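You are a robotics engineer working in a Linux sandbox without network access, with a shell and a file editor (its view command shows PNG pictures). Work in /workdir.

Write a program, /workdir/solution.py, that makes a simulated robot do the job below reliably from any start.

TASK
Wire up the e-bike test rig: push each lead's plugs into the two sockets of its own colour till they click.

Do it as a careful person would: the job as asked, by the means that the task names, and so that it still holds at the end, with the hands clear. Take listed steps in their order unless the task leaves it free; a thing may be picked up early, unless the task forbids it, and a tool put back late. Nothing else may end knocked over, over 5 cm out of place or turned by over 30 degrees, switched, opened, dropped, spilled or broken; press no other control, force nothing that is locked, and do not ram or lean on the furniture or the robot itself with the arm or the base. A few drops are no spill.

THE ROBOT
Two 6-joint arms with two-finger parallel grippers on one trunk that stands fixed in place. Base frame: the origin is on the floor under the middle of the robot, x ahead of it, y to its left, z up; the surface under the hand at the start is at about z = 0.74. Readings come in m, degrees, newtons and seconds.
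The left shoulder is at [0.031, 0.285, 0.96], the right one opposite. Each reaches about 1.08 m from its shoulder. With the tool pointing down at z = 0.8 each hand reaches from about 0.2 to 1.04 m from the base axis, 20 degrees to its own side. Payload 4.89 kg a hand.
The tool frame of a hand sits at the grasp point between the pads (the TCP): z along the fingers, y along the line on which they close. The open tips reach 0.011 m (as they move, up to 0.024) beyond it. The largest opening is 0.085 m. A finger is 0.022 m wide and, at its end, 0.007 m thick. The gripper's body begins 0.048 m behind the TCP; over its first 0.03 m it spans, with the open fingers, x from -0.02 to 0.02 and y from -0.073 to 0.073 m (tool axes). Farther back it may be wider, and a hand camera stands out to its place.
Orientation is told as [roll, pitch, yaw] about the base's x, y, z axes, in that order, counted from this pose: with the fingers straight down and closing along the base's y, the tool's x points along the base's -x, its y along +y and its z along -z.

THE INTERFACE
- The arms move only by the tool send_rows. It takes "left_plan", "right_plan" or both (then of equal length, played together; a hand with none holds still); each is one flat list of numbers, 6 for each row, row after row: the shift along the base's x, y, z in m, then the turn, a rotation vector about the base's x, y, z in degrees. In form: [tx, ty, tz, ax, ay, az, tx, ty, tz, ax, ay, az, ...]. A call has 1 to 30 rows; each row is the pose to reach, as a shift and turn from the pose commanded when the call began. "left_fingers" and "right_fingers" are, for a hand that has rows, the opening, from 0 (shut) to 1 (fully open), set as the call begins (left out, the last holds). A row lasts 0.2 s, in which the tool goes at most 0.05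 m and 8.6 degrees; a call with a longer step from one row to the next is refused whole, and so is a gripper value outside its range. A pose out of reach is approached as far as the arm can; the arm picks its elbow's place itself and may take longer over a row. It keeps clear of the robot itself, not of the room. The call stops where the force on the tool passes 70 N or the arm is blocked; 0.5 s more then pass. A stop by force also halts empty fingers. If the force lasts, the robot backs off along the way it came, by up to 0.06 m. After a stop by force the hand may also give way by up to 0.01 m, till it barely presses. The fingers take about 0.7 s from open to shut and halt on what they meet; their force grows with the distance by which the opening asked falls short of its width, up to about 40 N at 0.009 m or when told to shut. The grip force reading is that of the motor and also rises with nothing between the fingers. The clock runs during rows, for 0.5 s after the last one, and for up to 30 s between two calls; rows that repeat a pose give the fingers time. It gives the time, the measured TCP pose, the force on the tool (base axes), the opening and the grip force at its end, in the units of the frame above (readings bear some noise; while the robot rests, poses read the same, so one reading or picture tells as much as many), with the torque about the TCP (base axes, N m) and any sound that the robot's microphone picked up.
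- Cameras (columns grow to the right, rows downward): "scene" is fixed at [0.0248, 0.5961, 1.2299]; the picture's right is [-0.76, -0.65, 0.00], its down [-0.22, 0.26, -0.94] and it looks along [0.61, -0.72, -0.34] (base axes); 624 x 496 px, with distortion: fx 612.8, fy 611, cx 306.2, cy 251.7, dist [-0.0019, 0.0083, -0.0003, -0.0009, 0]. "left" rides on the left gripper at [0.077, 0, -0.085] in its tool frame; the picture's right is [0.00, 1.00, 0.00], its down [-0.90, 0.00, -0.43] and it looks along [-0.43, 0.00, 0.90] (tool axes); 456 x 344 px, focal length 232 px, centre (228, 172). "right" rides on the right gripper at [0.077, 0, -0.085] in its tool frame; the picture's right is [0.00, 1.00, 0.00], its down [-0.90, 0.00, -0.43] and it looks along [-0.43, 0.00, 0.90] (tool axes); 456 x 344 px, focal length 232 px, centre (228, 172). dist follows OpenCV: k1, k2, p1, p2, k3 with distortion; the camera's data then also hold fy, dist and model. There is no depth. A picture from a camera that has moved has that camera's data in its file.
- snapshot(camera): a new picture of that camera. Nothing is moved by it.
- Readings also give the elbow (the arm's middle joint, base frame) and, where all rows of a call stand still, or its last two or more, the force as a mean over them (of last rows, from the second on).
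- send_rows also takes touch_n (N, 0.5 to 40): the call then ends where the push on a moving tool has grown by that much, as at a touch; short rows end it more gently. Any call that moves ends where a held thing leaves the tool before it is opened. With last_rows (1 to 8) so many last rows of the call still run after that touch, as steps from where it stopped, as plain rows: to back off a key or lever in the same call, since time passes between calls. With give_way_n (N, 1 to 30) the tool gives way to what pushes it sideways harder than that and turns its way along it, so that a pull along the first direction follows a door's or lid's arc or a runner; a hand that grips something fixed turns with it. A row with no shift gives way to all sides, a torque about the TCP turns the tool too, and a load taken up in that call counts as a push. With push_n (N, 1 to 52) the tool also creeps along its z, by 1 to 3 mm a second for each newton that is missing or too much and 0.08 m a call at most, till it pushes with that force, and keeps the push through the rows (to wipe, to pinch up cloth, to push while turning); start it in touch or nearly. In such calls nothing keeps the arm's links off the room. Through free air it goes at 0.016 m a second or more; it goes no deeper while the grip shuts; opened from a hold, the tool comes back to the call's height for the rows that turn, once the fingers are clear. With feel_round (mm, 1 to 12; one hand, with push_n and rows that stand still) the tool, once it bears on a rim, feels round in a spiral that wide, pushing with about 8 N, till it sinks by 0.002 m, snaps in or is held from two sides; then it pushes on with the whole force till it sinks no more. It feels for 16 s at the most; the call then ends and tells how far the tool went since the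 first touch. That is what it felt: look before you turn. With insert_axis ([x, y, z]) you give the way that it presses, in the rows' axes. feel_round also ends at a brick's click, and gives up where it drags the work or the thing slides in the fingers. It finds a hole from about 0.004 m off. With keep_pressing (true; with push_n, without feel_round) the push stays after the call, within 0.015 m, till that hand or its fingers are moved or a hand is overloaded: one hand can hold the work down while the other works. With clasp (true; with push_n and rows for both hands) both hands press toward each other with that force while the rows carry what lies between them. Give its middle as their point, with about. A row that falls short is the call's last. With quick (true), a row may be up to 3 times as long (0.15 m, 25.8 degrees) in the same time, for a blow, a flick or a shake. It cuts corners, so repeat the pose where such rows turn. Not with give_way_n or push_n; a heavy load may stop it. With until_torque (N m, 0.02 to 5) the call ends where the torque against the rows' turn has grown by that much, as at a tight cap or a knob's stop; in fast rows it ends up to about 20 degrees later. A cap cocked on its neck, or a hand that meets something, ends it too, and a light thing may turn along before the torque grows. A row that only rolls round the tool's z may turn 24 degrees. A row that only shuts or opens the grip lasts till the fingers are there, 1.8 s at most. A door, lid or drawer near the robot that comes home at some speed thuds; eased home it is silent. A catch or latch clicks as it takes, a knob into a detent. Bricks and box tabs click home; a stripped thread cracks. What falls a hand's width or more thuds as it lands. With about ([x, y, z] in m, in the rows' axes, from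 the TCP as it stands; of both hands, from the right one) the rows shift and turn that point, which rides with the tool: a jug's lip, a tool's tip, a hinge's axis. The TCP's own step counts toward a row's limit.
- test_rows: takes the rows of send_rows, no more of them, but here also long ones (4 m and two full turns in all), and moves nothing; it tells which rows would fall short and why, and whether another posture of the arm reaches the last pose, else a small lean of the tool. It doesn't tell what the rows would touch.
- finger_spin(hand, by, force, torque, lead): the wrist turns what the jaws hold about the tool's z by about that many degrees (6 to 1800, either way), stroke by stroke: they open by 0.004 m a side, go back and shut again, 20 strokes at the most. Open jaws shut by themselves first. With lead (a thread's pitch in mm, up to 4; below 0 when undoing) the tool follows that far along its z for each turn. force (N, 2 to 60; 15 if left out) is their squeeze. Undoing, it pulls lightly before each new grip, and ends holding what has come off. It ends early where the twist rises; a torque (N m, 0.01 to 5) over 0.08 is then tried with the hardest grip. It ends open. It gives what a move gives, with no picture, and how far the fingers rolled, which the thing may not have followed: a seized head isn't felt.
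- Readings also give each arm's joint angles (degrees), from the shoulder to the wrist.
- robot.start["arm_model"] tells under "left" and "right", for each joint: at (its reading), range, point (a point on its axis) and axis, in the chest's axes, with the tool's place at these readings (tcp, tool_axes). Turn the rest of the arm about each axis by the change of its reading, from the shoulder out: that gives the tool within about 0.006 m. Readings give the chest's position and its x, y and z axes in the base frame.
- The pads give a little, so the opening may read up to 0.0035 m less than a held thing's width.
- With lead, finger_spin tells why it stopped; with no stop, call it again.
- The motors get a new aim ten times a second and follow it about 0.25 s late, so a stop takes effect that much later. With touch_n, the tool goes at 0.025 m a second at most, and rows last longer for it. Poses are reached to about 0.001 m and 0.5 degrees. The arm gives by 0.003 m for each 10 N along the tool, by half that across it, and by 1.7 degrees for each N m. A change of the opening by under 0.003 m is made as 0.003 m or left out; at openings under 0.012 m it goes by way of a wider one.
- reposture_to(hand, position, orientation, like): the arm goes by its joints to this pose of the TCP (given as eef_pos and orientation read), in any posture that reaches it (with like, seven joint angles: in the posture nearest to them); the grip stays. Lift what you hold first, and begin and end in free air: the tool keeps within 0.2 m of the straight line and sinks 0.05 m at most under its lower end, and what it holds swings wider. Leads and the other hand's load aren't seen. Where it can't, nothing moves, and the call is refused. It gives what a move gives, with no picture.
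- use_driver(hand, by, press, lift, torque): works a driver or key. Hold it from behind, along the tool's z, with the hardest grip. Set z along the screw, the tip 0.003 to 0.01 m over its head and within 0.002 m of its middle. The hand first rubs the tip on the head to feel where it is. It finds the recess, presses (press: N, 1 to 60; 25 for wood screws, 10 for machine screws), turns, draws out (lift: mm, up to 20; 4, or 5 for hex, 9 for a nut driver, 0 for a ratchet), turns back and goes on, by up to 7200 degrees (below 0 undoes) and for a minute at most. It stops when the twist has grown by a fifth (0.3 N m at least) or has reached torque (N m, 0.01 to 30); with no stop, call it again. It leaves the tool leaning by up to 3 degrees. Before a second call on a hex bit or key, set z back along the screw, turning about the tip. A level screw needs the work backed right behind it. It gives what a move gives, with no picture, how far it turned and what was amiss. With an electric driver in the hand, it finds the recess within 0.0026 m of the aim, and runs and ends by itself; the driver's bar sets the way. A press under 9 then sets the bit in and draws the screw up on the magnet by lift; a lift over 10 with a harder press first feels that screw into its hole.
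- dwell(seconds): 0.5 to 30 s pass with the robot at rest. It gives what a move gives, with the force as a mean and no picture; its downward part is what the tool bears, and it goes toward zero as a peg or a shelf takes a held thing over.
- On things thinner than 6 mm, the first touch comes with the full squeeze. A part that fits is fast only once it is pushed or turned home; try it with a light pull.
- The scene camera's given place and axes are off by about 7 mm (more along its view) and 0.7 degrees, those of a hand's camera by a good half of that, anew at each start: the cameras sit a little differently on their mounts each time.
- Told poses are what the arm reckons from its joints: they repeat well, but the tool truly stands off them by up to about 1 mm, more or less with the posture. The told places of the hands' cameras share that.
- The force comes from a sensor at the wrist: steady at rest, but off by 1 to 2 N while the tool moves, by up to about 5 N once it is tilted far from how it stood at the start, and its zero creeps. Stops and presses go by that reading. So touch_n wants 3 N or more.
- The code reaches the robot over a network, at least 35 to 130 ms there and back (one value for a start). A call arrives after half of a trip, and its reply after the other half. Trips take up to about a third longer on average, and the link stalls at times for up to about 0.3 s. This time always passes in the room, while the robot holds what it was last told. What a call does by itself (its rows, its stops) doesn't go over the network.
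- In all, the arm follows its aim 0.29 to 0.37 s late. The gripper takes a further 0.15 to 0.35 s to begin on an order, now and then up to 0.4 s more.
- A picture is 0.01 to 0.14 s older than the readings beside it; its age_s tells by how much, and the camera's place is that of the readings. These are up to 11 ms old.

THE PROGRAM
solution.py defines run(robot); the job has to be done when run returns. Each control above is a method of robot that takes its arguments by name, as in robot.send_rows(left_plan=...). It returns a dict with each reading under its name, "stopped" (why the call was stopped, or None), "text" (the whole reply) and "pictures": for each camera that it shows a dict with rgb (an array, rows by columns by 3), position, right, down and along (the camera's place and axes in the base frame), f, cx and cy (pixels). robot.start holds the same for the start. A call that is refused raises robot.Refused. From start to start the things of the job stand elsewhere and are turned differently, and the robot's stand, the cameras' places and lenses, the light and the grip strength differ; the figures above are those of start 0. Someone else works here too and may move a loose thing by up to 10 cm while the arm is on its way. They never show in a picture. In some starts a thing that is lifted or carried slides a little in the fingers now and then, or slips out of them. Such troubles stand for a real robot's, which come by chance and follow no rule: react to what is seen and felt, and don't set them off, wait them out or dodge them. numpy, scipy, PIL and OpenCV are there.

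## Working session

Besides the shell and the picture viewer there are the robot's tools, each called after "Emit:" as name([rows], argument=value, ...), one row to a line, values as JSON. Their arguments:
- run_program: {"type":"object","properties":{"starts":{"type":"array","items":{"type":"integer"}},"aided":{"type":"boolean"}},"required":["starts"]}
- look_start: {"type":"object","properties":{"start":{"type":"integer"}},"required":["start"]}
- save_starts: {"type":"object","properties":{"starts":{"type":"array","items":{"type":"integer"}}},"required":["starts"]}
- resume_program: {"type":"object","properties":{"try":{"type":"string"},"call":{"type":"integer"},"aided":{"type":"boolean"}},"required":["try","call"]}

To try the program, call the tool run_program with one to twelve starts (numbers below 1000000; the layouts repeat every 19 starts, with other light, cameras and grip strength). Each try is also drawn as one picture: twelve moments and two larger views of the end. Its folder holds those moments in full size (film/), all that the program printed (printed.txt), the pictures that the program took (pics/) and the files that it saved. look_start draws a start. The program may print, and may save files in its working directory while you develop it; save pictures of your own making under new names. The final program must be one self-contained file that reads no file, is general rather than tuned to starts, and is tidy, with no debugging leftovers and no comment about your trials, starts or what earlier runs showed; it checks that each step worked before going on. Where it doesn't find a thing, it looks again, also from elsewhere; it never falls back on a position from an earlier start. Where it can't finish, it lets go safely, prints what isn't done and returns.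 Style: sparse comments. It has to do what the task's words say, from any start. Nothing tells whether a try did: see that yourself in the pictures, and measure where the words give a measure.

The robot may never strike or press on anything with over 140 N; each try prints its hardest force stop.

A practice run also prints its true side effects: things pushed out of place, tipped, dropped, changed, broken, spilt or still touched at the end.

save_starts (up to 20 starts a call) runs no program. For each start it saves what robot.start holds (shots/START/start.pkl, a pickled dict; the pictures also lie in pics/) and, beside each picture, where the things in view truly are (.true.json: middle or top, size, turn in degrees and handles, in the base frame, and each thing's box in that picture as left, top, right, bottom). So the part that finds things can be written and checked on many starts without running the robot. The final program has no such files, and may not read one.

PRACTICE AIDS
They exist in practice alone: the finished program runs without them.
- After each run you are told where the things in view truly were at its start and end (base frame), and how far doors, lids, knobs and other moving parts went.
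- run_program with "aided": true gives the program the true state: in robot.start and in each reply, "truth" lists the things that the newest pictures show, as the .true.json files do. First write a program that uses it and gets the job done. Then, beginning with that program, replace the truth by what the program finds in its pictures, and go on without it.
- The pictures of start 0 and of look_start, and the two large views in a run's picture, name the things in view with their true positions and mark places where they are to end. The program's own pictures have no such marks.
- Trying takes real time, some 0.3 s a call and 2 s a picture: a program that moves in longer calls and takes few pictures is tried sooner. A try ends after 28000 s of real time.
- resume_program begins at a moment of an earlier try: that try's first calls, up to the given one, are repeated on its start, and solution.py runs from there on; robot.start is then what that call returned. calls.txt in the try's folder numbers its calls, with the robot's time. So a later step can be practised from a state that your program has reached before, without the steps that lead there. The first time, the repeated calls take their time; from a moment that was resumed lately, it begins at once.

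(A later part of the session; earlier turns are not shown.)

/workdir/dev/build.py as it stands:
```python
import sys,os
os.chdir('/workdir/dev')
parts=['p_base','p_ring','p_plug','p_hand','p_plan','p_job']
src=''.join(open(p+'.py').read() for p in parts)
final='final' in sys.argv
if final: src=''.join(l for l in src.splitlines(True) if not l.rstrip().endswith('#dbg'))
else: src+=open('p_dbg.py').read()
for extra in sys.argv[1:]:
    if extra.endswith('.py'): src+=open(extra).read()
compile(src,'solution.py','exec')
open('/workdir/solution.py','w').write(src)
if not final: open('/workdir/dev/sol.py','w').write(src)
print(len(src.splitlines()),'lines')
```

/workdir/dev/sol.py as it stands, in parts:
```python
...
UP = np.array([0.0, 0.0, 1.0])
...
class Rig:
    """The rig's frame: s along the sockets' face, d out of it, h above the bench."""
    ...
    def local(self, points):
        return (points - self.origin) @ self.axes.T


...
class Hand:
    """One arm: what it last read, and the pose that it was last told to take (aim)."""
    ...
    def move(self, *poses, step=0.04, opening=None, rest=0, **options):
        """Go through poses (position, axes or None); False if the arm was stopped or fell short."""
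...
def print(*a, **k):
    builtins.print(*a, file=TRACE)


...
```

Emit:
resume_program(try="028_start212", call=127, aided=true)

```text
start 212: the program ran to its end; ended at 257 s after 18 calls; force stops 0; side effects: none; picture: runs/031_start212/film.png
truly, at the start (base frame, m): red lead middle [0.764, 0.398, 0.743]; red plug middle [0.846, 0.346, 0.746], turned -135.0 degrees; red plug middle [0.816, 0.316, 0.746], turned -135.0 degrees; purple lead middle [0.681, 0.349, 0.743]; purple plug middle [0.73, 0.265, 0.746], turned -162.0 degrees; purple plug middle [0.69, 0.253, 0.746], turned -162.0 degrees; green lead middle [0.574, 0.103, 0.743]; green plug middle [0.664, 0.067, 0.746], turned -124.0 degrees; green plug middle [0.64, 0.032, 0.746], turned -124.0 degrees; blue lead middle [0.64, 0.199, 0.743]; blue plug middle [0.723, 0.149, 0.746], turned -134.0 degrees; blue plug middle [0.694, 0.119, 0.746], turned -134.0 degrees; white lead middle [0.448, 0.008, 0.743]; white plug middle [0.54, -0.022, 0.746], turned -121.0 degrees; white plug middle [0.519, -0.059, 0.746], turned -121.0 degrees; yellow lead middle [0.389, -0.076, 0.743]
truly, at the end (base frame, m): red lead middle [0.764, 0.398, 0.743]; red plug middle [0.846, 0.346, 0.746], turned -135.0 degrees; red plug middle [0.816, 0.316, 0.746], turned -135.0 degrees; purple lead middle [0.681, 0.349, 0.743]; purple plug middle [0.73, 0.265, 0.746], turned -162.0 degrees; purple plug middle [0.69, 0.253, 0.746], turned -162.0 degrees; green lead middle [0.673, 0.171, 0.764]; green plug middle [0.791, 0.17, 0.78], turned -134.0 degrees; green plug middle [0.673, 0.054, 0.779], turned -135.0 degrees; blue lead middle [0.64, 0.199, 0.743]; blue plug middle [0.723, 0.149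, 0.746], turned -134.0 degrees; blue plug middle [0.694, 0.119, 0.746], turned -134.0 degrees; white lead middle [0.448, 0.008, 0.743]; white plug middle [0.54, -0.022, 0.746], turned -121.0 degrees; white plug middle [0.519, -0.059, 0.746], turned -121.0 degrees; yellow lead middle [0.5, -0.011, 0.764]
start pos [-292.8   27.6   59.9] F [2.5 1.8 0.5] T [-0.13 -0.06  0.07] w 12.7 31.4 [0.1, -19.9, -45.0] 
push1 pos [-292.8   27.5   60.1] F [ 2.1 10.5  2.1] T [-0.06 -0.08  0.08] w 12.7 31.8 [0.1, -19.5, -45.0] 
push2 pos [-292.7   27.2   59.9] F [ 3.6 19.2  5. ] T [ 0.12 -0.08  0.12] w 12.7 31.6 [0.2, -19.1, -45.0] 
push3 pos [-292.5   26.5   59.3] F [ 4.3 24.4  4.1] T [ 0.28 -0.11  0.15] w 12.7 32.0 [0.3, -18.7, -44.9] 
push4 pos [-292.7   24.5   58.8] F [ 5.  28.5  3. ] T [ 0.36 -0.08  0.15] w 12.7 32.1 [0.3, -18.3, -44.9] 
push5 pos [-292.6   21.4   58.5] F [ 5.3 28.1  3.2] T [ 0.37 -0.04  0.08] w 12.7 31.9 [0.3, -18.3, -45.0] 
push6 pos [-292.5   18.3   58.1] F [ 5.4 27.3  2.9] T [ 0.34 -0.08  0.13] w 12.7 32.2 [0.3, -18.4, -44.9] 
push7 pos [-292.2   17.3   58. ] F [ 5.5 33.2  3. ] T [ 0.47 -0.09  0.1 ] w 12.7 32.4 [0.2, -18.1, -45.0] 
back pos [-292.2   17.8   57.5] F [1.7 4.5 1. ] T [-0.07 -0.01  0.09] w 12.7 31.6 [0.1, -19.6, -45.0] 
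open pos [-293.2   17.8   57.5] F [-0.3  4.2  0.6] T [-0.16  0.1   0.  ] w 19.2 0.0 [0.0, -19.4, -45.0]
```

```bash
cd /workdir/runs; ls 031_start212/pics | head -50 | tr '\n' ' '; python - <<'E'
import cv2,numpy as np,glob
fs=sorted(glob.glob('031_start212/pics/*_left.png'))
print(fs)
def crop(f,x0,y0,w,h,k):
    im=cv2.imread(f)[y0:y0+h,x0:x0+w]; im=np.clip(im.astype(float)*1.7,0,255).astype(np.uint8); im=cv2.resize(im,None,fx=k,fy=k,interpolation=cv2.INTER_CUBIC); cv2.putText(im,f[:3]+' '+f.split('/')[-1],(4,16),0,0.5,(0,255,255),1); return im
a=[crop(f,170,160,100,130,4) for f in ['028_start212/pics/137_left.png',fs[-9],fs[-1]]]
b=[crop(f,140,175,66,86,6)[:516,:396] for f in ['028_start212/pics/194_left.png']+sorted(glob.glob('029_start212/pics/*_left.png'))[-4:][::3]]
b=[cv2.resize(x,(400,520)) for x in b]
cv2.imwrite('/workdir/view/a.png',np.vstack([np.hstack(a),np.hstack(b)]))
E
```

```text
156_left.json 156_left.png 158_left.json 158_left.png 160_left.json 160_left.png 162_left.json 162_left.png 164_left.json 164_left.png 166_left.json 166_left.png 168_left.json 168_left.png 170_left.json 170_left.png 174_left.json 174_left.png ['031_start212/pics/156_left.png', '031_start212/pics/158_left.png', '031_start212/pics/160_left.png', '031_start212/pics/162_left.png', '031_start212/pics/164_left.png', '031_start212/pics/166_left.png', '031_start212/pics/168_left.png', '031_start212/pics/170_left.png', '031_start212/pics/174_left.png']
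```

View /workdir/view/a.png

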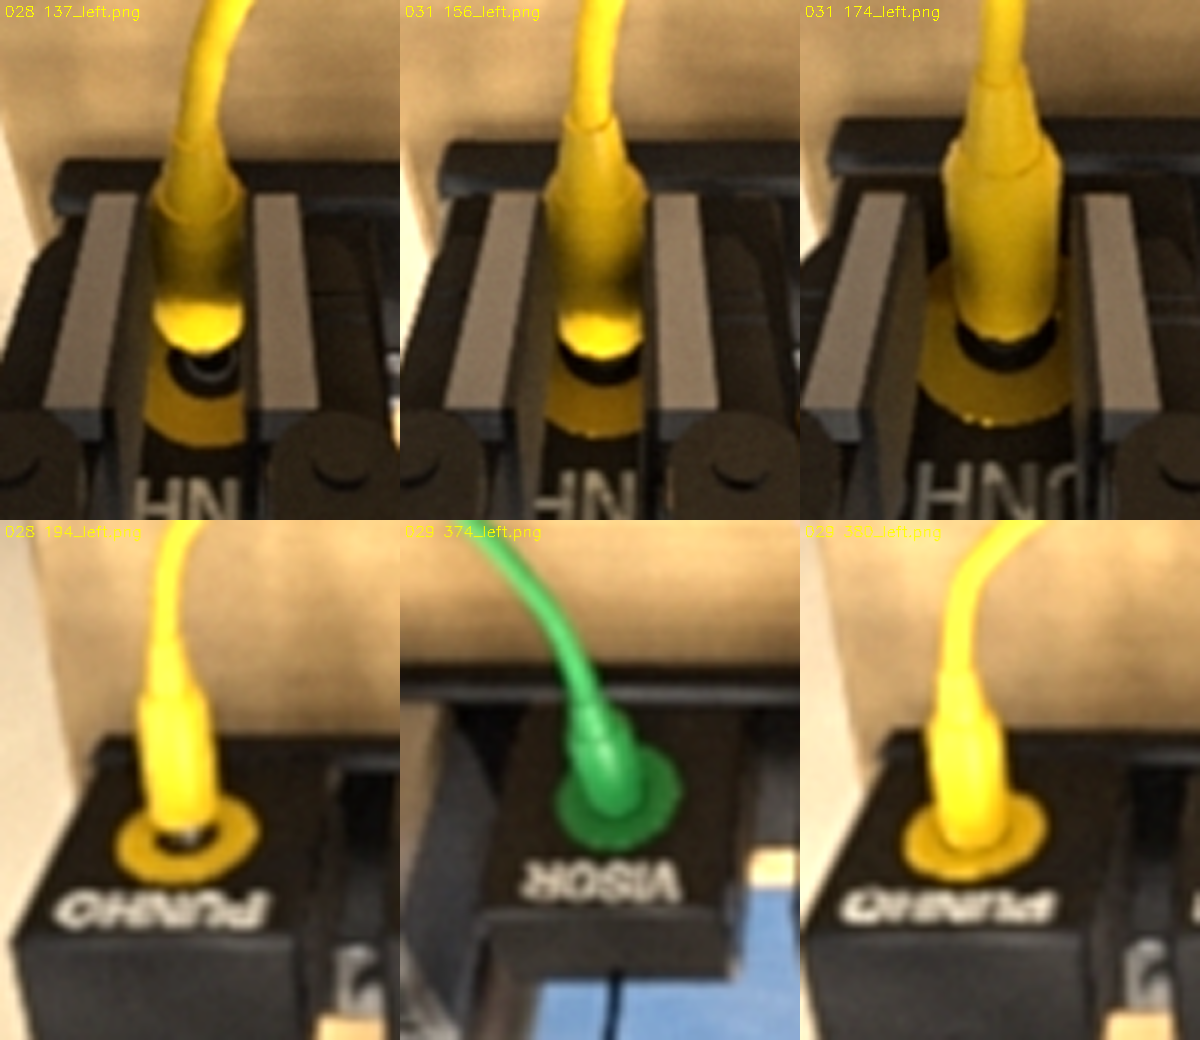

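```bash
cd /workdir/dev; cat > x2.py <<'E'


def run(robot):
    P = builtins.print
    hand = Hand(robot, "left")
    rig = Rig(0.697, 0.056, np.radians(45.0))
    out = rig.axes[1]
    def show(tag):
        r = hand.reply
        P(tag, "pos", (rig.local(hand.position) * 1e3).round(1), "F", (rig.axes @ hand.force).round(1), "T", (rig.axes @ np.array(r["left_wrist_torque"])).round(2), "w %.1f" % (hand.width * 1e3), r["left_finger_force"], r["left_orientation"], hand.heard)
    show("start")
    p0, side = hand.position, np.zeros(3)
    for k in range(1, 8):
        f = hand.force - (hand.force @ out) * out
        side = side + 0.0002 * f
        hand.move((p0 + side - 0.003 * k * out, None), step=0.004, rest=1)
        show("push%d" % k)
        if "snap" in hand.heard or hand.force @ out > 46: break
    hand.move((hand.position - 0.0007 * out, None), step=0.004); show("back")
    hand.move(opening=0.02, rest=3); show("open"); robot.snapshot(camera="left")
E
python build.py x2.py
```

```text
1576 lines
```

Emit:
resume_program(try="028_start212", call=127)

```text
start 212: the program ran to its end; ended at 256 s after 10 calls; force stops 0; side effects: none; picture: runs/032_start212/film.png
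truly, at the start (base frame, m): red lead middle [0.764, 0.398, 0.743]; red plug middle [0.846, 0.346, 0.746], turned -135.0 degrees; red plug middle [0.816, 0.316, 0.746], turned -135.0 degrees; purple lead middle [0.681, 0.349, 0.743]; purple plug middle [0.73, 0.265, 0.746], turned -162.0 degrees; purple plug middle [0.69, 0.253, 0.746], turned -162.0 degrees; green lead middle [0.574, 0.103, 0.743]; green plug middle [0.664, 0.067, 0.746], turned -124.0 degrees; green plug middle [0.64, 0.032, 0.746], turned -124.0 degrees; blue lead middle [0.64, 0.199, 0.743]; blue plug middle [0.723, 0.149, 0.746], turned -134.0 degrees; blue plug middle [0.694, 0.119, 0.746], turned -134.0 degrees; white lead middle [0.448, 0.008, 0.743]; white plug middle [0.54, -0.022, 0.746], turned -121.0 degrees; white plug middle [0.519, -0.059, 0.746], turned -121.0 degrees; yellow lead middle [0.389, -0.076, 0.743]
truly, at the end (base frame, m): red lead middle [0.764, 0.398, 0.743]; red plug middle [0.846, 0.346, 0.746], turned -135.0 degrees; red plug middle [0.816, 0.316, 0.746], turned -135.0 degrees; purple lead middle [0.681, 0.349, 0.743]; purple plug middle [0.73, 0.265, 0.746], turned -162.0 degrees; purple plug middle [0.69, 0.253, 0.746], turned -162.0 degrees; green lead middle [0.673, 0.171, 0.764]; green plug middle [0.791, 0.17, 0.78], turned -134.0 degrees; green plug middle [0.673, 0.054, 0.779], turned -135.0 degrees; blue lead middle [0.64, 0.199, 0.743]; blue plug middle [0.723, 0.149, 0.746], turned -134.0 degrees; blue plug middle [0.694, 0.119, 0.746], turned -134.0 degrees; white lead middle [0.448, 0.008, 0.743]; white plug middle [0.54, -0.022, 0.746], turned -121.0 degrees; white plug middle [0.519, -0.059, 0.746], turned -121.0 degrees; yellow lead middle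 [0.5, -0.011, 0.765]
start pos [-292.8   27.6   59.9] F [2.5 1.8 0.5] T [-0.13 -0.06  0.07] w 12.7 31.4 [0.1, -19.9, -45.0] 
push1 pos [-292.8   27.5   60. ] F [ 2.1 10.5  2.2] T [-0.05 -0.08  0.09] w 12.7 31.5 [0.1, -19.5, -45.0] 
push2 pos [-292.6   27.2   60. ] F [ 1.2 19.   3.6] T [ 0.08 -0.07  0.08] w 12.7 31.9 [0.1, -19.1, -45.1] 
push3 pos [-292.5   26.2   59.5] F [ 2.5 23.8  2.8] T [0.33 0.02 0.05] w 12.7 31.5 [0.1, -18.6, -45.1] 
push4 pos [-292.2   23.8   59.3] F [ 2.6 26.8  1. ] T [0.43 0.05 0.01] w 12.7 31.6 [0.0, -18.1, -45.1] 
push5 pos [-291.9   21.8   59.3] F [ 0.9 28.5  0.9] T [0.37 0.03 0.01] w 12.7 31.9 [-0.1, -18.1, -45.1] 
push6 pos [-291.8   18.8   59.4] F [ 1.3 29.1  1.8] T [ 0.33  0.08 -0.06] w 12.5 31.9 [-0.1, -18.1, -45.2] 
push7 pos [-291.8   17.3   59.6] F [ 1.1 33.6  1. ] T [0.41 0.06 0.05] w 12.5 31.8 [-0.1, -17.8, -45.0] 
back pos [-291.8   17.7   59.1] F [2.4 7.2 1. ] T [ 0.1   0.06 -0.01] w 12.5 32.3 [0.0, -19.2, -45.1] 
open pos [-291.8   17.7   59.1] F [ 0.8  0.8 -0.3] T [-0.1   0.11 -0.03] w 19.5 0.1 [0.0, -19.2, -45.1]
```

```bash
cd /workdir/dev; cat > x2.py <<'E'


def run(robot):
    P = builtins.print
    hand = Hand(robot, "left")
    rig = Rig(0.697, 0.056, np.radians(45.0))
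    out = rig.axes[1]
    def show(tag):
        r = hand.reply
        P(tag, "pos", (rig.local(hand.position) * 1e3).round(1), "F", (rig.axes @ hand.force).round(1), "T", (rig.axes @ np.array(r["left_wrist_torque"])).round(2), "w %.1f" % (hand.width * 1e3), r["left_orientation"], hand.heard)
    show("start")
    P([(t["name"], t.get("tilt")) for t in robot.snapshot(camera="left").get("truth") or []])
    p0, R0 = hand.position, hand.axes
    pin = p0 + R0 @ np.array([0, 0, 0.019]) - 0.022 * out
    def pose(depth, pitch, yaw):
        R = Rotation.from_rotvec(np.radians(pitch) * rig.axes[0] + np.radians(yaw) * UP).as_matrix()
        return pin + R @ (p0 - pin) - depth * out, R @ R0
    for depth, pitch, yaw in [(0.003, 0, 0), (0.007, 0, 0), (0.007, -3, 0), (0.007, -6, 0), (0.007, 0, 0), (0.007, 3, 0), (0.007, 0, 0), (0.007, 0, 3), (0.007, 0, -3), (0.007, 0, 0), (0.010, 0, 0)]:
        hand.move(pose(depth, pitch, yaw), step=0.004, rest=1)
        show("push %s %s %s" % (depth, pitch, yaw))
        if "snap" in hand.heard or hand.force @ out > 46: break
    hand.move((hand.position - 0.0007 * out, None), step=0.004); show("back")
    hand.move(opening=0.02, rest=3); show("open"); robot.snapshot(camera="left")
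E
python build.py x2.py
```

```text
1579 lines
```

Emit:
resume_program(try="028_start212", call=127, aided=true)

```text
start 212: the program ran to its end; ended at 261 s after 15 calls; force stops 0; side effects: none; picture: runs/033_start212/film.png
truly, at the start (base frame, m): red lead middle [0.764, 0.398, 0.743]; red plug middle [0.846, 0.346, 0.746], turned -135.0 degrees; red plug middle [0.816, 0.316, 0.746], turned -135.0 degrees; purple lead middle [0.681, 0.349, 0.743]; purple plug middle [0.73, 0.265, 0.746], turned -162.0 degrees; purple plug middle [0.69, 0.253, 0.746], turned -162.0 degrees; green lead middle [0.574, 0.103, 0.743]; green plug middle [0.664, 0.067, 0.746], turned -124.0 degrees; green plug middle [0.64, 0.032, 0.746], turned -124.0 degrees; blue lead middle [0.64, 0.199, 0.743]; blue plug middle [0.723, 0.149, 0.746], turned -134.0 degrees; blue plug middle [0.694, 0.119, 0.746], turned -134.0 degrees; white lead middle [0.448, 0.008, 0.743]; white plug middle [0.54, -0.022, 0.746], turned -121.0 degrees; white plug middle [0.519, -0.059, 0.746], turned -121.0 degrees; yellow lead middle [0.389, -0.076, 0.743]
truly, at the end (base frame, m): red lead middle [0.764, 0.398, 0.743]; red plug middle [0.846, 0.346, 0.746], turned -135.0 degrees; red plug middle [0.816, 0.316, 0.746], turned -135.0 degrees; purple lead middle [0.681, 0.349, 0.743]; purple plug middle [0.73, 0.265, 0.746], turned -162.0 degrees; purple plug middle [0.69, 0.253, 0.746], turned -162.0 degrees; green lead middle [0.673, 0.171, 0.764]; green plug middle [0.791, 0.17, 0.78], turned -134.0 degrees; green plug middle [0.673, 0.054, 0.779], turned -135.0 degrees; blue lead middle [0.64, 0.199, 0.743]; blue plug middle [0.723, 0.149, 0.746], turned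 -134.0 degrees; blue plug middle [0.694, 0.119, 0.746], turned -134.0 degrees; white lead middle [0.448, 0.008, 0.743]; white plug middle [0.54, -0.022, 0.746], turned -121.0 degrees; white plug middle [0.519, -0.059, 0.746], turned -121.0 degrees; yellow lead middle [0.5, -0.011, 0.765]
start pos [-292.8   27.6   59.9] F [2.5 1.8 0.5] T [-0.13 -0.06  0.07] w 12.7 [0.1, -19.9, -45.0] 
[('red lead', None), ('red plug', 90), ('red plug', 90), ('purple lead', None), ('purple plug', 90), ('purple plug', 90), ('green lead', None), ('green plug', 91), ('green plug', 94), ('blue lead', None), ('blue plug', 90), ('blue plug', 90), ('white lead', None), ('white plug', 90), ('white plug', 90), ('yellow lead', None)]
push 0.003 0 0 pos [-292.8   27.5   60. ] F [ 2.  10.   2.2] T [ 0.   -0.1   0.09] w 12.7 [0.1, -19.5, -45.0] 
push 0.007 0 0 pos [-292.7   27.    59.6] F [ 3.6 21.8  5.5] T [ 0.17 -0.14  0.15] w 12.7 [0.2, -19.0, -45.0] 
push 0.007 -3 0 pos [-292.5   27.7   58.4] F [ 4.4 19.7  3.9] T [0.24 0.01 0.1 ] w 12.7 [0.1, -21.4, -45.2] 
push 0.007 -6 0 pos [-292.5   28.8   56.9] F [ 4.6 20.6  5.8] T [0.24 0.   0.06] w 12.7 [-0.1, -24.5, -44.9] 
push 0.007 0 0 pos [-292.2   26.5   58.9] F [ 4.2 18.4  1.4] T [0.2  0.01 0.07] w 12.7 [0.0, -18.8, -45.1] 
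push 0.007 3 0 pos [-292.2   25.1   60. ] F [ 4.5 17.7  1.2] T [0.16 0.03 0.08] w 12.7 [-0.2, -15.8, -45.2] 
push 0.007 0 0 pos [-292.2   26.    58.9] F [ 3.2 16.1  2. ] T [ 0.23 -0.04  0.02] w 12.7 [0.0, -18.6, -45.0] 
push 0.007 0 3 pos [-293.5   26.    59.1] F [ 6.4 17.9  1. ] T [ 0.24 -0.06 -0.04] w 12.7 [0.3, -18.7, -42.4] 
push 0.007 0 -3 pos [-290.8   25.6   59.1] F [ 3.3 16.   1.3] T [ 0.08 -0.03  0.16] w 12.7 [-0.3, -18.7, -47.6] 
push 0.007 0 0 pos [-292.2   25.5   59. ] F [ 5.5 15.1  0.9] T [ 0.16 -0.06  0.03] w 12.7 [-0.1, -18.8, -45.1] 
push 0.01 0 0 pos [-292.2   25.2   59.2] F [ 5.  24.8  3.2] T [0.28 0.02 0.03] w 12.7 [-0.2, -18.3, -45.0] 
back pos [-292.2   25.6   58.8] F [2.4 3.  0.6] T [0.07 0.04 0.03] w 12.7 [-0.3, -19.3, -45.0] 
open pos [-292.6   25.2   59. ] F [0.7 0.6 0.3] T [-0.05  0.08 -0.03] w 20.5 [-0.4, -19.8, -45.0]
```

```bash
cd /workdir/dev; cat > x2.py <<'E'


def run(robot):
    P = builtins.print
    hand = Hand(robot, "left")
    rig = Rig(0.697, 0.056, np.radians(45.0))
    out = rig.axes[1]
    def show(tag):
        r = hand.reply
        P(tag, "pos", (rig.local(hand.position) * 1e3).round(1), "F", (rig.axes @ hand.force).round(1), "T", (rig.axes @ np.array(r["left_wrist_torque"])).round(2), "w %.1f" % (hand.width * 1e3), r["left_orientation"], hand.heard)
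    show("start")
    p0, R0 = hand.position, hand.axes
    for d in (0.002, 0.004, 0.006, 0.010):
        hand.move((p0 + d * out, R0), step=0.004, rest=1); show("pull %s" % d)
    robot.snapshot(camera="left")
    p0 = p0 + 0.0012 * rig.axes[0]
    hand.move((p0 + 0.01 * out, R0), step=0.004, rest=1)
    for d in (0.005, 0.003, 0.001, -0.001, -0.003, -0.005, -0.007, -0.009, -0.011, -0.013):
        hand.move((p0 + d * out, R0), step=0.003, rest=1); show("push %s" % d)
        if "snap" in hand.heard or hand.force @ out > 46: break
    hand.move((hand.position - 0.0007 * out, None), step=0.004); show("back")
    hand.move(opening=0.02, rest=3); show("open"); robot.snapshot(camera="left")
E
python build.py x2.py
```

```text
1578 lines
```

Emit:
resume_program(try="028_start212", call=127)

```text
start 212: the program ran to its end; ended at 265 s after 19 calls; force stops 0; side effects: none; picture: runs/034_start212/film.png
truly, at the start (base frame, m): red lead middle [0.764, 0.398, 0.743]; red plug middle [0.846, 0.346, 0.746], turned -135.0 degrees; red plug middle [0.816, 0.316, 0.746], turned -135.0 degrees; purple lead middle [0.681, 0.349, 0.743]; purple plug middle [0.73, 0.265, 0.746], turned -162.0 degrees; purple plug middle [0.69, 0.253, 0.746], turned -162.0 degrees; green lead middle [0.574, 0.103, 0.743]; green plug middle [0.664, 0.067, 0.746], turned -124.0 degrees; green plug middle [0.64, 0.032, 0.746], turned -124.0 degrees; blue lead middle [0.64, 0.199, 0.743]; blue plug middle [0.723, 0.149, 0.746], turned -134.0 degrees; blue plug middle [0.694, 0.119, 0.746], turned -134.0 degrees; white lead middle [0.448, 0.008, 0.743]; white plug middle [0.54, -0.022, 0.746], turned -121.0 degrees; white plug middle [0.519, -0.059, 0.746],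 turned -121.0 degrees; yellow lead middle [0.389, -0.076, 0.743]
truly, at the end (base frame, m): red lead middle [0.764, 0.398, 0.743]; red plug middle [0.846, 0.346, 0.746], turned -135.0 degrees; red plug middle [0.816, 0.316, 0.746], turned -135.0 degrees; purple lead middle [0.681, 0.349, 0.743]; purple plug middle [0.73, 0.265, 0.746], turned -162.0 degrees; purple plug middle [0.69, 0.253, 0.746], turned -162.0 degrees; green lead middle [0.673, 0.171, 0.764]; green plug middle [0.791, 0.17, 0.78], turned -134.0 degrees; green plug middle [0.673, 0.054, 0.779], turned -135.0 degrees; blue lead middle [0.64, 0.199, 0.743]; blue plug middle [0.723, 0.149, 0.746], turned -134.0 degrees; blue plug middle [0.694, 0.119, 0.746], turned -134.0 degrees; white lead middle [0.448, 0.008, 0.743]; white plug middle [0.54, -0.022, 0.746], turned -121.0 degrees; white plug middle [0.519, -0.059, 0.746], turned -121.0 degrees; yellow lead middle [0.5, -0.01, 0.763]
start pos [-292.8   27.6   59.9] F [2.5 1.8 0.5] T [-0.13 -0.06  0.07] w 12.7 [0.1, -19.9, -45.0] 
pull 0.002 pos [-292.7   27.7   59.8] F [ 2.7 -5.4  0.1] T [-0.23 -0.08  0.08] w 12.7 [0.1, -20.2, -45.0] 
pull 0.004 pos [-293.6   32.4   59.8] F [0.2 0.9 0.5] T [-0.08 -0.01  0.01] w 12.7 [0.0, -19.9, -45.1] 
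pull 0.006 pos [-293.7   33.6   59.4] F [0.9 0.8 0.1] T [-0.08  0.07 -0.04] w 12.7 [0.0, -19.9, -45.1] 
pull 0.01 pos [-293.1   37.1   59.4] F [1.  0.7 0.2] T [-0.08  0.11 -0.04] w 12.7 [0.0, -19.9, -45.1] 
push 0.005 pos [-292.5   32.4   59.5] F [1.  1.1 0.7] T [-0.09  0.12 -0.04] w 12.7 [0.0, -19.9, -45.1] 
push 0.003 pos [-292.2   30.9   59.5] F [0.4 3.3 0.8] T [-0.1   0.1  -0.05] w 12.7 [0.0, -19.9, -45.1] 
push 0.001 pos [-292.5   30.3   59.6] F [1.1 5.7 0.2] T [-0.01  0.11 -0.04] w 12.7 [0.1, -19.7, -45.1] 
push -0.001 pos [-292.6   28.7   59.8] F [ 1.4 10.5  1.2] T [-0.01  0.04 -0.01] w 12.7 [0.1, -19.2, -45.2] 
push -0.003 pos [-292.5   28.3   59.8] F [-0.4 13.6  1.6] T [ 0.04  0.06 -0.04] w 12.7 [0.0, -19.0, -45.2] 
push -0.005 pos [-292.2   27.8   59.7] F [ 0.1 17.5  2.1] T [ 0.14  0.1  -0.05] w 12.7 [0.0, -18.9, -45.2] 
push -0.007 pos [-292.2   27.2   59.4] F [ 0.4 22.3  2.3] T [ 0.19  0.02 -0.02] w 12.7 [0.0, -18.6, -45.2] 
push -0.009 pos [-292.1   26.    59.1] F [ 1.3 25.7  2.6] T [ 0.4   0.06 -0.03] w 12.7 [0.1, -18.2, -45.2] 
push -0.011 pos [-292.    24.6   58.6] F [ 1.1 27.2  1.6] T [ 0.41  0.01 -0.01] w 12.7 [0.1, -18.1, -45.2] 
push -0.013 pos [-291.9   23.2   58.6] F [ 1.3 27.6  1.5] T [ 0.49 -0.01 -0.05] w 12.7 [0.1, -18.1, -45.3] 
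back pos [-291.9   23.6   58.2] F [ 0.7  4.8 -0.2] T [ 0.04  0.04 -0.03] w 12.7 [0.1, -19.2, -45.2] 
open pos [-292.    22.7   58.1] F [0.8 0.4 0.1] T [-0.04  0.12 -0.02] w 19.5 [0.0, -19.7, -45.2]
```

```bash
cd /workdir/dev; cat > x2.py <<'E'


def run(robot):
    P = builtins.print
    hand = Hand(robot, "left")
    rig = Rig(0.697, 0.056, np.radians(45.0))
    out = rig.axes[1]
    def show(tag):
        r = hand.reply
        P(tag, "pos", (rig.local(hand.position) * 1e3).round(1), "F", (rig.axes @ hand.force).round(1), "T", (rig.axes @ np.array(r["left_wrist_torque"])).round(2), "w %.1f" % (hand.width * 1e3), r["left_finger_force"], r["left_orientation"], hand.heard)
    show("start")
    p0, R0 = hand.position, hand.axes
    hand.move(opening=0.02, rest=3); show("open")
    p0 = p0 + 0.025 * out
    hand.move((p0, R0), step=0.005, rest=1); show("behind"); robot.snapshot(camera="left")
    hand.move(opening=0.0, rest=4); show("shut"); robot.snapshot(camera="left")
    for k in range(1, 12):
        hand.move((p0 - 0.003 * k * out, R0), step=0.003, rest=1); show("push %s" % k); robot.snapshot(camera="left")
        if "snap" in hand.heard or hand.force @ out > 46: break
    hand.move((hand.position - 0.0007 * out, None), step=0.004); show("back")
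    hand.move(opening=0.02, rest=3); show("open"); robot.snapshot(camera="left")
E
python build.py x2.py
```

```text
1577 lines
```

Emit:
resume_program(try="028_start212", call=127)

```text
start 212: the program ran to its end; ended at 268 s after 30 calls; force stops 0; side effects: none; picture: runs/035_start212/film.png
truly, at the start (base frame, m): red lead middle [0.764, 0.398, 0.743]; red plug middle [0.846, 0.346, 0.746], turned -135.0 degrees; red plug middle [0.816, 0.316, 0.746], turned -135.0 degrees; purple lead middle [0.681, 0.349, 0.743]; purple plug middle [0.73, 0.265, 0.746], turned -162.0 degrees; purple plug middle [0.69, 0.253, 0.746], turned -162.0 degrees; green lead middle [0.574, 0.103, 0.743]; green plug middle [0.664, 0.067, 0.746], turned -124.0 degrees; green plug middle [0.64, 0.032, 0.746], turned -124.0 degrees; blue lead middle [0.64, 0.199, 0.743]; blue plug middle [0.723, 0.149, 0.746], turned -134.0 degrees; blue plug middle [0.694, 0.119, 0.746], turned -134.0 degrees; white lead middle [0.448, 0.008, 0.743]; white plug middle [0.54, -0.022, 0.746], turned -121.0 degrees; white plug middle [0.519, -0.059, 0.746], turned -121.0 degrees; yellow lead middle [0.389, -0.076, 0.743]
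truly, at the end (base frame, m): red lead middle [0.764, 0.398, 0.743]; red plug middle [0.846, 0.346, 0.746], turned -135.0 degrees; red plug middle [0.816, 0.316, 0.746], turned -135.0 degrees; purple lead middle [0.681, 0.349, 0.743]; purple plug middle [0.73, 0.265, 0.746], turned -162.0 degrees; purple plug middle [0.69, 0.253, 0.746], turned -162.0 degrees; green lead middle [0.673, 0.171, 0.764]; green plug middle [0.791, 0.17, 0.78], turned -134.0 degrees; green plug middle [0.673, 0.054, 0.779], turned -135.0 degrees; blue lead middle [0.64, 0.199, 0.743]; blue plug middle [0.723, 0.149, 0.746], turned -134.0 degrees; blue plug middle [0.694, 0.119, 0.746], turned -134.0 degrees; white lead middle [0.448, 0.009, 0.743]; white plug middle [0.54, -0.022, 0.746], turned -121.0 degrees; white plug middle [0.519, -0.058, 0.746], turned -123.0 degrees; yellow lead middle [0.52, 0.037, 0.755]
start pos [-292.8   27.6   59.9] F [2.5 1.8 0.5] T [-0.13 -0.06  0.07] w 12.7 31.4 [0.1, -19.9, -45.0] 
open pos [-292.7   27.6   59.9] F [-0.1  1.3  0.4] T [-0.14 -0.01  0.03] w 19.5 0.1 [-0.4, -19.9, -44.8] 
behind pos [-292.6   53.2   59.5] F [0.6 1.1 0.2] T [-0.12  0.06 -0.03] w 19.5 0.0 [-0.4, -19.9, -44.8] 
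shut pos [-292.5   53.2   60. ] F [0.7 1.7 1.1] T [-0.21  0.04 -0.01] w 0.0 26.0 [-0.4, -19.9, -45.3] 
push 1 pos [-293.4   50.3   60.6] F [0.6 3.3 3.5] T [-0.06  0.07 -0.01] w 0.0 26.1 [-0.4, -19.9, -45.3] 
push 2 pos [-293.5   47.7   60.7] F [0.1 4.4 3.3] T [-0.11  0.01 -0.01] w 0.0 26.5 [-0.4, -19.9, -45.3] 
push 3 pos [-293.4   43.8   59.8] F [ 0.4  1.3 -0.2] T [-0.15  0.06 -0.01] w 0.0 25.8 [-0.4, -19.8, -45.3] 
push 4 pos [-293.4   41.    59.7] F [ 0.6  1.3 -0.2] T [-0.16  0.09 -0.01] w 0.0 25.8 [-0.4, -19.9, -45.3] 
push 5 pos [-292.5   37.5   59.8] F [1.  1.4 0.3] T [-0.16  0.15 -0.04] w 0.0 25.4 [-0.4, -19.9, -45.3] 
push 6 pos [-293.    34.7   59.9] F [0.4 1.1 0.3] T [-0.12  0.05 -0.01] w 0.0 25.5 [-0.4, -19.8, -45.3] 
push 7 pos [-293.3   32.    59.8] F [1.2 0.8 0.1] T [-0.09  0.16 -0.05] w 0.0 25.6 [-0.4, -19.8, -45.3] 
push 8 pos [-293.4   29.    59.9] F [0.5 1.8 0. ] T [-0.21  0.08 -0.02] w 0.0 26.2 [-0.4, -19.9, -45.3] 
push 9 pos [-293.7   26.2   59.9] F [0.5 0.9 0.7] T [-0.06  0.06 -0.02] w 0.0 25.9 [-0.4, -19.9, -45.3] 
push 10 pos [-292.8   23.    59.1] F [1.  1.6 0.5] T [-0.16  0.12 -0.03] w 0.0 25.8 [-0.4, -19.9, -45.3] 
push 11 pos [-293.    20.1   59.1] F [1.  1.3 0.1] T [-0.16  0.15 -0.03] w 0.0 25.7 [-0.4, -19.9, -45.3] 
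back pos [-293.    20.1   59.2] F [0.8 1.2 0.2] T [-0.13  0.11 -0.03] w 0.0 25.5 [-0.4, -19.9, -45.3] 
open pos [-293.    20.1   59.2] F [1.  1.4 0. ] T [-0.18  0.13 -0.04] w 20.0 0.1 [-0.4, -19.9, -45.3]
```

```bash
cd /workdir/runs; python - <<'E'
import cv2,numpy as np,glob
fs=sorted(glob.glob('035_start212/pics/*_left.png'))
def crop(f,x0,y0,w,h,k):
    im=cv2.imread(f)[y0:y0+h,x0:x0+w]; im=np.clip(im.astype(float)*1.5,0,255).astype(np.uint8); im=cv2.resize(im,None,fx=k,fy=k,interpolation=cv2.INTER_CUBIC); cv2.putText(im,f.split('/')[-1],(4,16),0,0.5,(0,255,255),1); return im
a=[crop(f,150,130,150,190,2.6) for f in fs[:5]+fs[-1:]]
cv2.imwrite('/workdir/view/a.png',np.vstack([np.hstack(a[:3]),np.hstack(a[3:])]))
E
```

```text
(no output)
```

View /workdir/view/a.png

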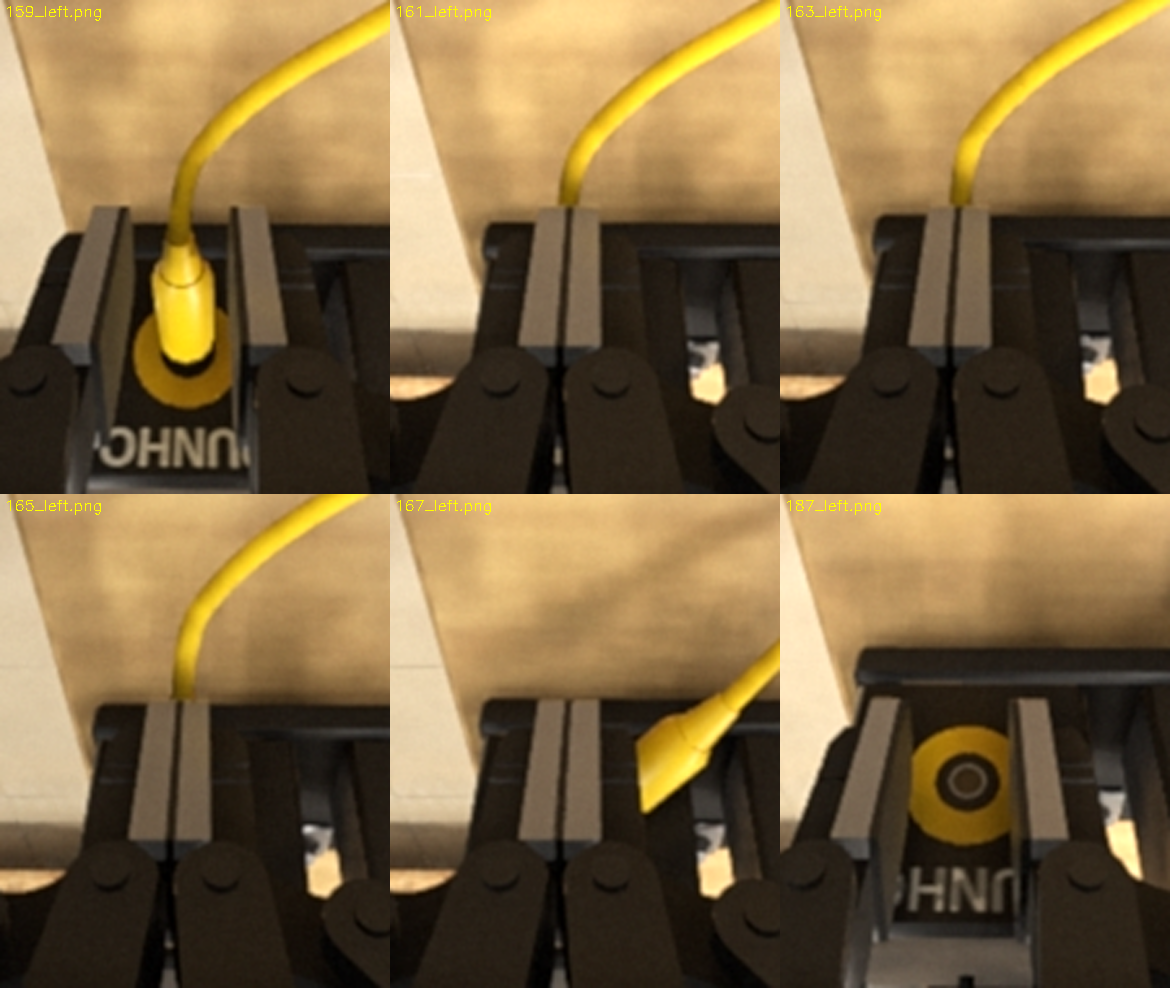

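```bash
cd /workdir/dev; sed -i 's/p0 = p0 + 0.025 \* out/p0 = p0 + 0.026 * out - 0.010 * UP/; s/if "snap" in hand.heard or hand.force @ out > 46: break/if "snap" in hand.heard or hand.force @ out > 46 or hand.width < 0.002: break/' x2.py; python build.py x2.py
```

```text
1577 lines
```

Emit:
resume_program(try="028_start212", call=127)

```text
start 212: the program ran to its end; ended at 269 s after 30 calls; force stops 0; side effects: none; picture: runs/036_start212/film.png
truly, at the start (base frame, m): red lead middle [0.764, 0.398, 0.743]; red plug middle [0.846, 0.346, 0.746], turned -135.0 degrees; red plug middle [0.816, 0.316, 0.746], turned -135.0 degrees; purple lead middle [0.681, 0.349, 0.743]; purple plug middle [0.73, 0.265, 0.746], turned -162.0 degrees; purple plug middle [0.69, 0.253, 0.746], turned -162.0 degrees; green lead middle [0.574, 0.103, 0.743]; green plug middle [0.664, 0.067, 0.746], turned -124.0 degrees; green plug middle [0.64, 0.032, 0.746], turned -124.0 degrees; blue lead middle [0.64, 0.199, 0.743]; blue plug middle [0.723, 0.149, 0.746], turned -134.0 degrees; blue plug middle [0.694, 0.119, 0.746], turned -134.0 degrees; white lead middle [0.448, 0.008, 0.743]; white plug middle [0.54, -0.022, 0.746], turned -121.0 degrees; white plug middle [0.519, -0.059, 0.746], turned -121.0 degrees; yellow lead middle [0.389, -0.076, 0.743]
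truly, at the end (base frame, m): red lead middle [0.764, 0.398, 0.743]; red plug middle [0.846, 0.346, 0.746], turned -135.0 degrees; red plug middle [0.816, 0.316, 0.746], turned -135.0 degrees; purple lead middle [0.681, 0.349, 0.743]; purple plug middle [0.73, 0.265, 0.746], turned -162.0 degrees; purple plug middle [0.69, 0.253, 0.746], turned -162.0 degrees; green lead middle [0.673, 0.171, 0.764]; green plug middle [0.791, 0.17, 0.78], turned -134.0 degrees; green plug middle [0.673, 0.054, 0.779], turned -135.0 degrees; blue lead middle [0.64, 0.199, 0.743]; blue plug middle [0.723, 0.149, 0.746], turned -134.0 degrees; blue plug middle [0.694, 0.119, 0.746], turned -134.0 degrees; white lead middle [0.448, 0.008, 0.743]; white plug middle [0.54, -0.022, 0.746], turned -121.0 degrees; white plug middle [0.519, -0.059, 0.746], turned -121.0 degrees; yellow lead middle [0.5, -0.011, 0.765]
start pos [-292.8   27.6   59.9] F [2.5 1.8 0.5] T [-0.13 -0.06  0.07] w 12.7 31.4 [0.1, -19.9, -45.0] 
open pos [-292.7   27.6   59.9] F [-0.1  1.3  0.4] T [-0.14 -0.01  0.03] w 19.5 0.1 [-0.4, -19.9, -44.8] 
behind pos [-292.8   54.1   49.4] F [0.8 1.2 0.1] T [-0.14  0.07 -0.03] w 19.5 0.0 [-0.4, -19.9, -44.8] 
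shut pos [-292.9   54.    49.5] F [0.6 0.7 0.2] T [-0.16  0.03 -0.01] w 9.5 31.6 [-0.4, -19.9, -44.8] 
push 1 pos [-293.    54.    49.4] F [1.7 9.8 1.8] T [-0.03  0.03 -0.01] w 9.5 31.9 [-0.3, -19.6, -44.8] 
push 2 pos [-293.2   53.4   48.6] F [ 0.9 19.2  1.2] T [0.08 0.03 0.03] w 9.5 31.7 [-0.3, -18.9, -45.2] 
push 3 pos [-293.2   53.    47.6] F [ 1.3 27.8  1.1] T [0.23 0.01 0.01] w 9.5 32.1 [-0.3, -18.4, -45.3] 
push 4 pos [-293.4   52.5   46.2] F [ 1.8 31.8 -0.2] T [0.3  0.01 0.06] w 9.5 31.7 [-0.2, -18.1, -45.3] 
push 5 pos [-293.4   51.8   44.9] F [ 3.7 39.7  0.5] T [0.43 0.09 0.05] w 9.5 31.4 [-0.2, -17.6, -45.2] 
push 6 pos [-293.3   49.9   44.1] F [ 1.6 42.5  0.3] T [0.49 0.01 0.04] w 10.5 31.6 [-0.3, -17.4, -45.3] 
push 7 pos [-293.4   47.5   44.1] F [ 2.1 42.6  0. ] T [0.54 0.04 0.03] w 11.5 31.3 [-0.2, -17.3, -45.3] 
push 8 pos [-292.2   37.    47.4] F [ 4.  22.5  0.2] T [0.1  0.06 0.07] w 12.5 32.3 [-0.1, -18.6, -45.0] 
push 9 pos [-292.3   35.4   47.3] F [ 4.  25.7  1.1] T [0.18 0.05 0.09] w 12.5 31.8 [-0.1, -18.6, -44.9] 
push 10 pos [-292.2   33.    47.1] F [ 4.8 30.1  1.8] T [0.13 0.08 0.11] w 12.5 31.9 [-0.1, -18.5, -44.9] 
push 11 pos [-292.2   31.5   47. ] F [ 5.2 32.7  0.6] T [0.17 0.08 0.12] w 12.5 32.1 [-0.1, -18.3, -44.9] 
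back pos [-292.    31.5   46.6] F [1.5 4.  0.3] T [-0.01  0.14  0.05] w 12.5 31.7 [-0.2, -19.4, -45.0] 
open pos [-292.    31.6   46.5] F [0.8 0.8 0.4] T [-0.08  0.11 -0.03] w 20.0 0.1 [-0.2, -19.5, -45.0]
```

```bash
cd /workdir/dev; cat > x2.py <<'E'


def run(robot):
    P = builtins.print
    hand = Hand(robot, "left")
    rig = Rig(0.697, 0.056, np.radians(45.0))
    out = rig.axes[1]
    def show(tag):
        r = hand.reply
        P(tag, "pos", (rig.local(hand.position) * 1e3).round(1), "F", (rig.axes @ hand.force).round(1), "T", (rig.axes @ np.array(r["left_wrist_torque"])).round(2), "w %.1f" % (hand.width * 1e3), r["left_orientation"], hand.heard)
    show("start")
    p0, R0 = hand.position, hand.axes
    pin = p0 + R0 @ np.array([0, 0, 0.019]) - 0.022 * out
    def pose(depth, pitch, yaw):
        R = Rotation.from_rotvec(np.radians(pitch) * rig.axes[0] + np.radians(yaw) * UP).as_matrix()
        return pin + R @ (p0 - pin) - depth * out, R @ R0
    for depth, pitch, yaw in [(0, 3, 0), (0, 6, 0), (0.003, 6, 0), (0.006, 6, 0), (0.009, 6, 0), (0.011, 6, 0), (0.011, 9, 0), (0.013, 9, 0)]:
        hand.move(pose(depth, pitch, yaw), step=0.004, rest=1)
        show("push %s %s %s" % (depth, pitch, yaw))
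        if "snap" in hand.heard or hand.force @ out > 46: break
    hand.move((hand.position - 0.0007 * out, None), step=0.004); show("back")
    hand.move(opening=0.02, rest=3); show("open"); robot.snapshot(camera="left")
E
python build.py x2.py
```

```text
1578 lines
```

Emit:
resume_program(try="028_start212", call=127)

```text
start 212: the program ran to its end; ended at 255 s after 9 calls; force stops 0; side effects: none; picture: runs/037_start212/film.png
truly, at the start (base frame, m): red lead middle [0.764, 0.398, 0.743]; red plug middle [0.846, 0.346, 0.746], turned -135.0 degrees; red plug middle [0.816, 0.316, 0.746], turned -135.0 degrees; purple lead middle [0.681, 0.349, 0.743]; purple plug middle [0.73, 0.265, 0.746], turned -162.0 degrees; purple plug middle [0.69, 0.253, 0.746], turned -162.0 degrees; green lead middle [0.574, 0.103, 0.743]; green plug middle [0.664, 0.067, 0.746], turned -124.0 degrees; green plug middle [0.64, 0.032, 0.746], turned -124.0 degrees; blue lead middle [0.64, 0.199, 0.743]; blue plug middle [0.723, 0.149, 0.746], turned -134.0 degrees; blue plug middle [0.694, 0.119, 0.746], turned -134.0 degrees; white lead middle [0.448, 0.008, 0.743]; white plug middle [0.54, -0.022, 0.746], turned -121.0 degrees; white plug middle [0.519, -0.059, 0.746], turned -121.0 degrees; yellow lead middle [0.389, -0.076, 0.743]
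truly, at the end (base frame, m): red lead middle [0.764, 0.398, 0.743]; red plug middle [0.846, 0.346, 0.746], turned -135.0 degrees; red plug middle [0.816, 0.316, 0.746], turned -135.0 degrees; purple lead middle [0.681, 0.349, 0.743]; purple plug middle [0.73, 0.265, 0.746], turned -162.0 degrees; purple plug middle [0.69, 0.253, 0.746], turned -162.0 degrees; green lead middle [0.673, 0.171, 0.764]; green plug middle [0.791, 0.17, 0.78], turned -134.0 degrees; green plug middle [0.673, 0.054, 0.779], turned -135.0 degrees; blue lead middle [0.64, 0.199, 0.743]; blue plug middle [0.723, 0.149, 0.746], turned -134.0 degrees; blue plug middle [0.694, 0.119, 0.746], turned -134.0 degrees; white lead middle [0.448, 0.008, 0.743]; white plug middle [0.54, -0.022, 0.746], turned -121.0 degrees; white plug middle [0.519, -0.059, 0.746], turned -121.0 degrees; yellow lead middle [0.501, -0.013, 0.767]
start pos [-292.8   27.6   59.9] F [2.5 1.8 0.5] T [-0.13 -0.06  0.07] w 12.7 [0.1, -19.9, -45.0] 
push 0 3 0 pos [-292.8   26.7   61.4] F [ 2.2 -0.5  0.8] T [-0.29  0.13 -0.03] w 12.7 [-0.1, -16.9, -44.9] 
push 0 6 0 pos [-292.6   25.5   63. ] F [ 3.7 -0.3  1.6] T [-0.27  0.07  0.03] w 12.7 [-0.1, -13.9, -45.0] 
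push 0.003 6 0 pos [-292.5   25.2   63.1] F [2.7 9.8 4.8] T [-0.11  0.05  0.02] w 12.7 [-0.1, -13.4, -45.1] 
push 0.006 6 0 pos [-292.5   24.7   62.3] F [ 3.5 15.4  3.6] T [0.11 0.06 0.05] w 12.7 [0.0, -12.9, -45.0] 
push 0.009 6 0 pos [-292.4   23.4   62.2] F [ 4.2 21.8  4.1] T [ 0.17 -0.01  0.09] w 12.7 [0.0, -12.6, -45.0] 
push 0.011 6 0 pos [-292.2   20.2   61.5] F [ 4.6 16.1  2.9] T [0.18 0.01 0.08] w 12.7 [0.0, -12.8, -45.0] snap
back pos [-292.2   20.4   61.2] F [1.  3.7 0.7] T [-0.1  -0.03  0.03] w 12.7 [-0.1, -13.5, -45.1] 
open pos [-292.2   19.4   61.3] F [0.1 1.4 0. ] T [-0.21  0.02  0.01] w 20.5 [-0.1, -13.5, -45.1]
```

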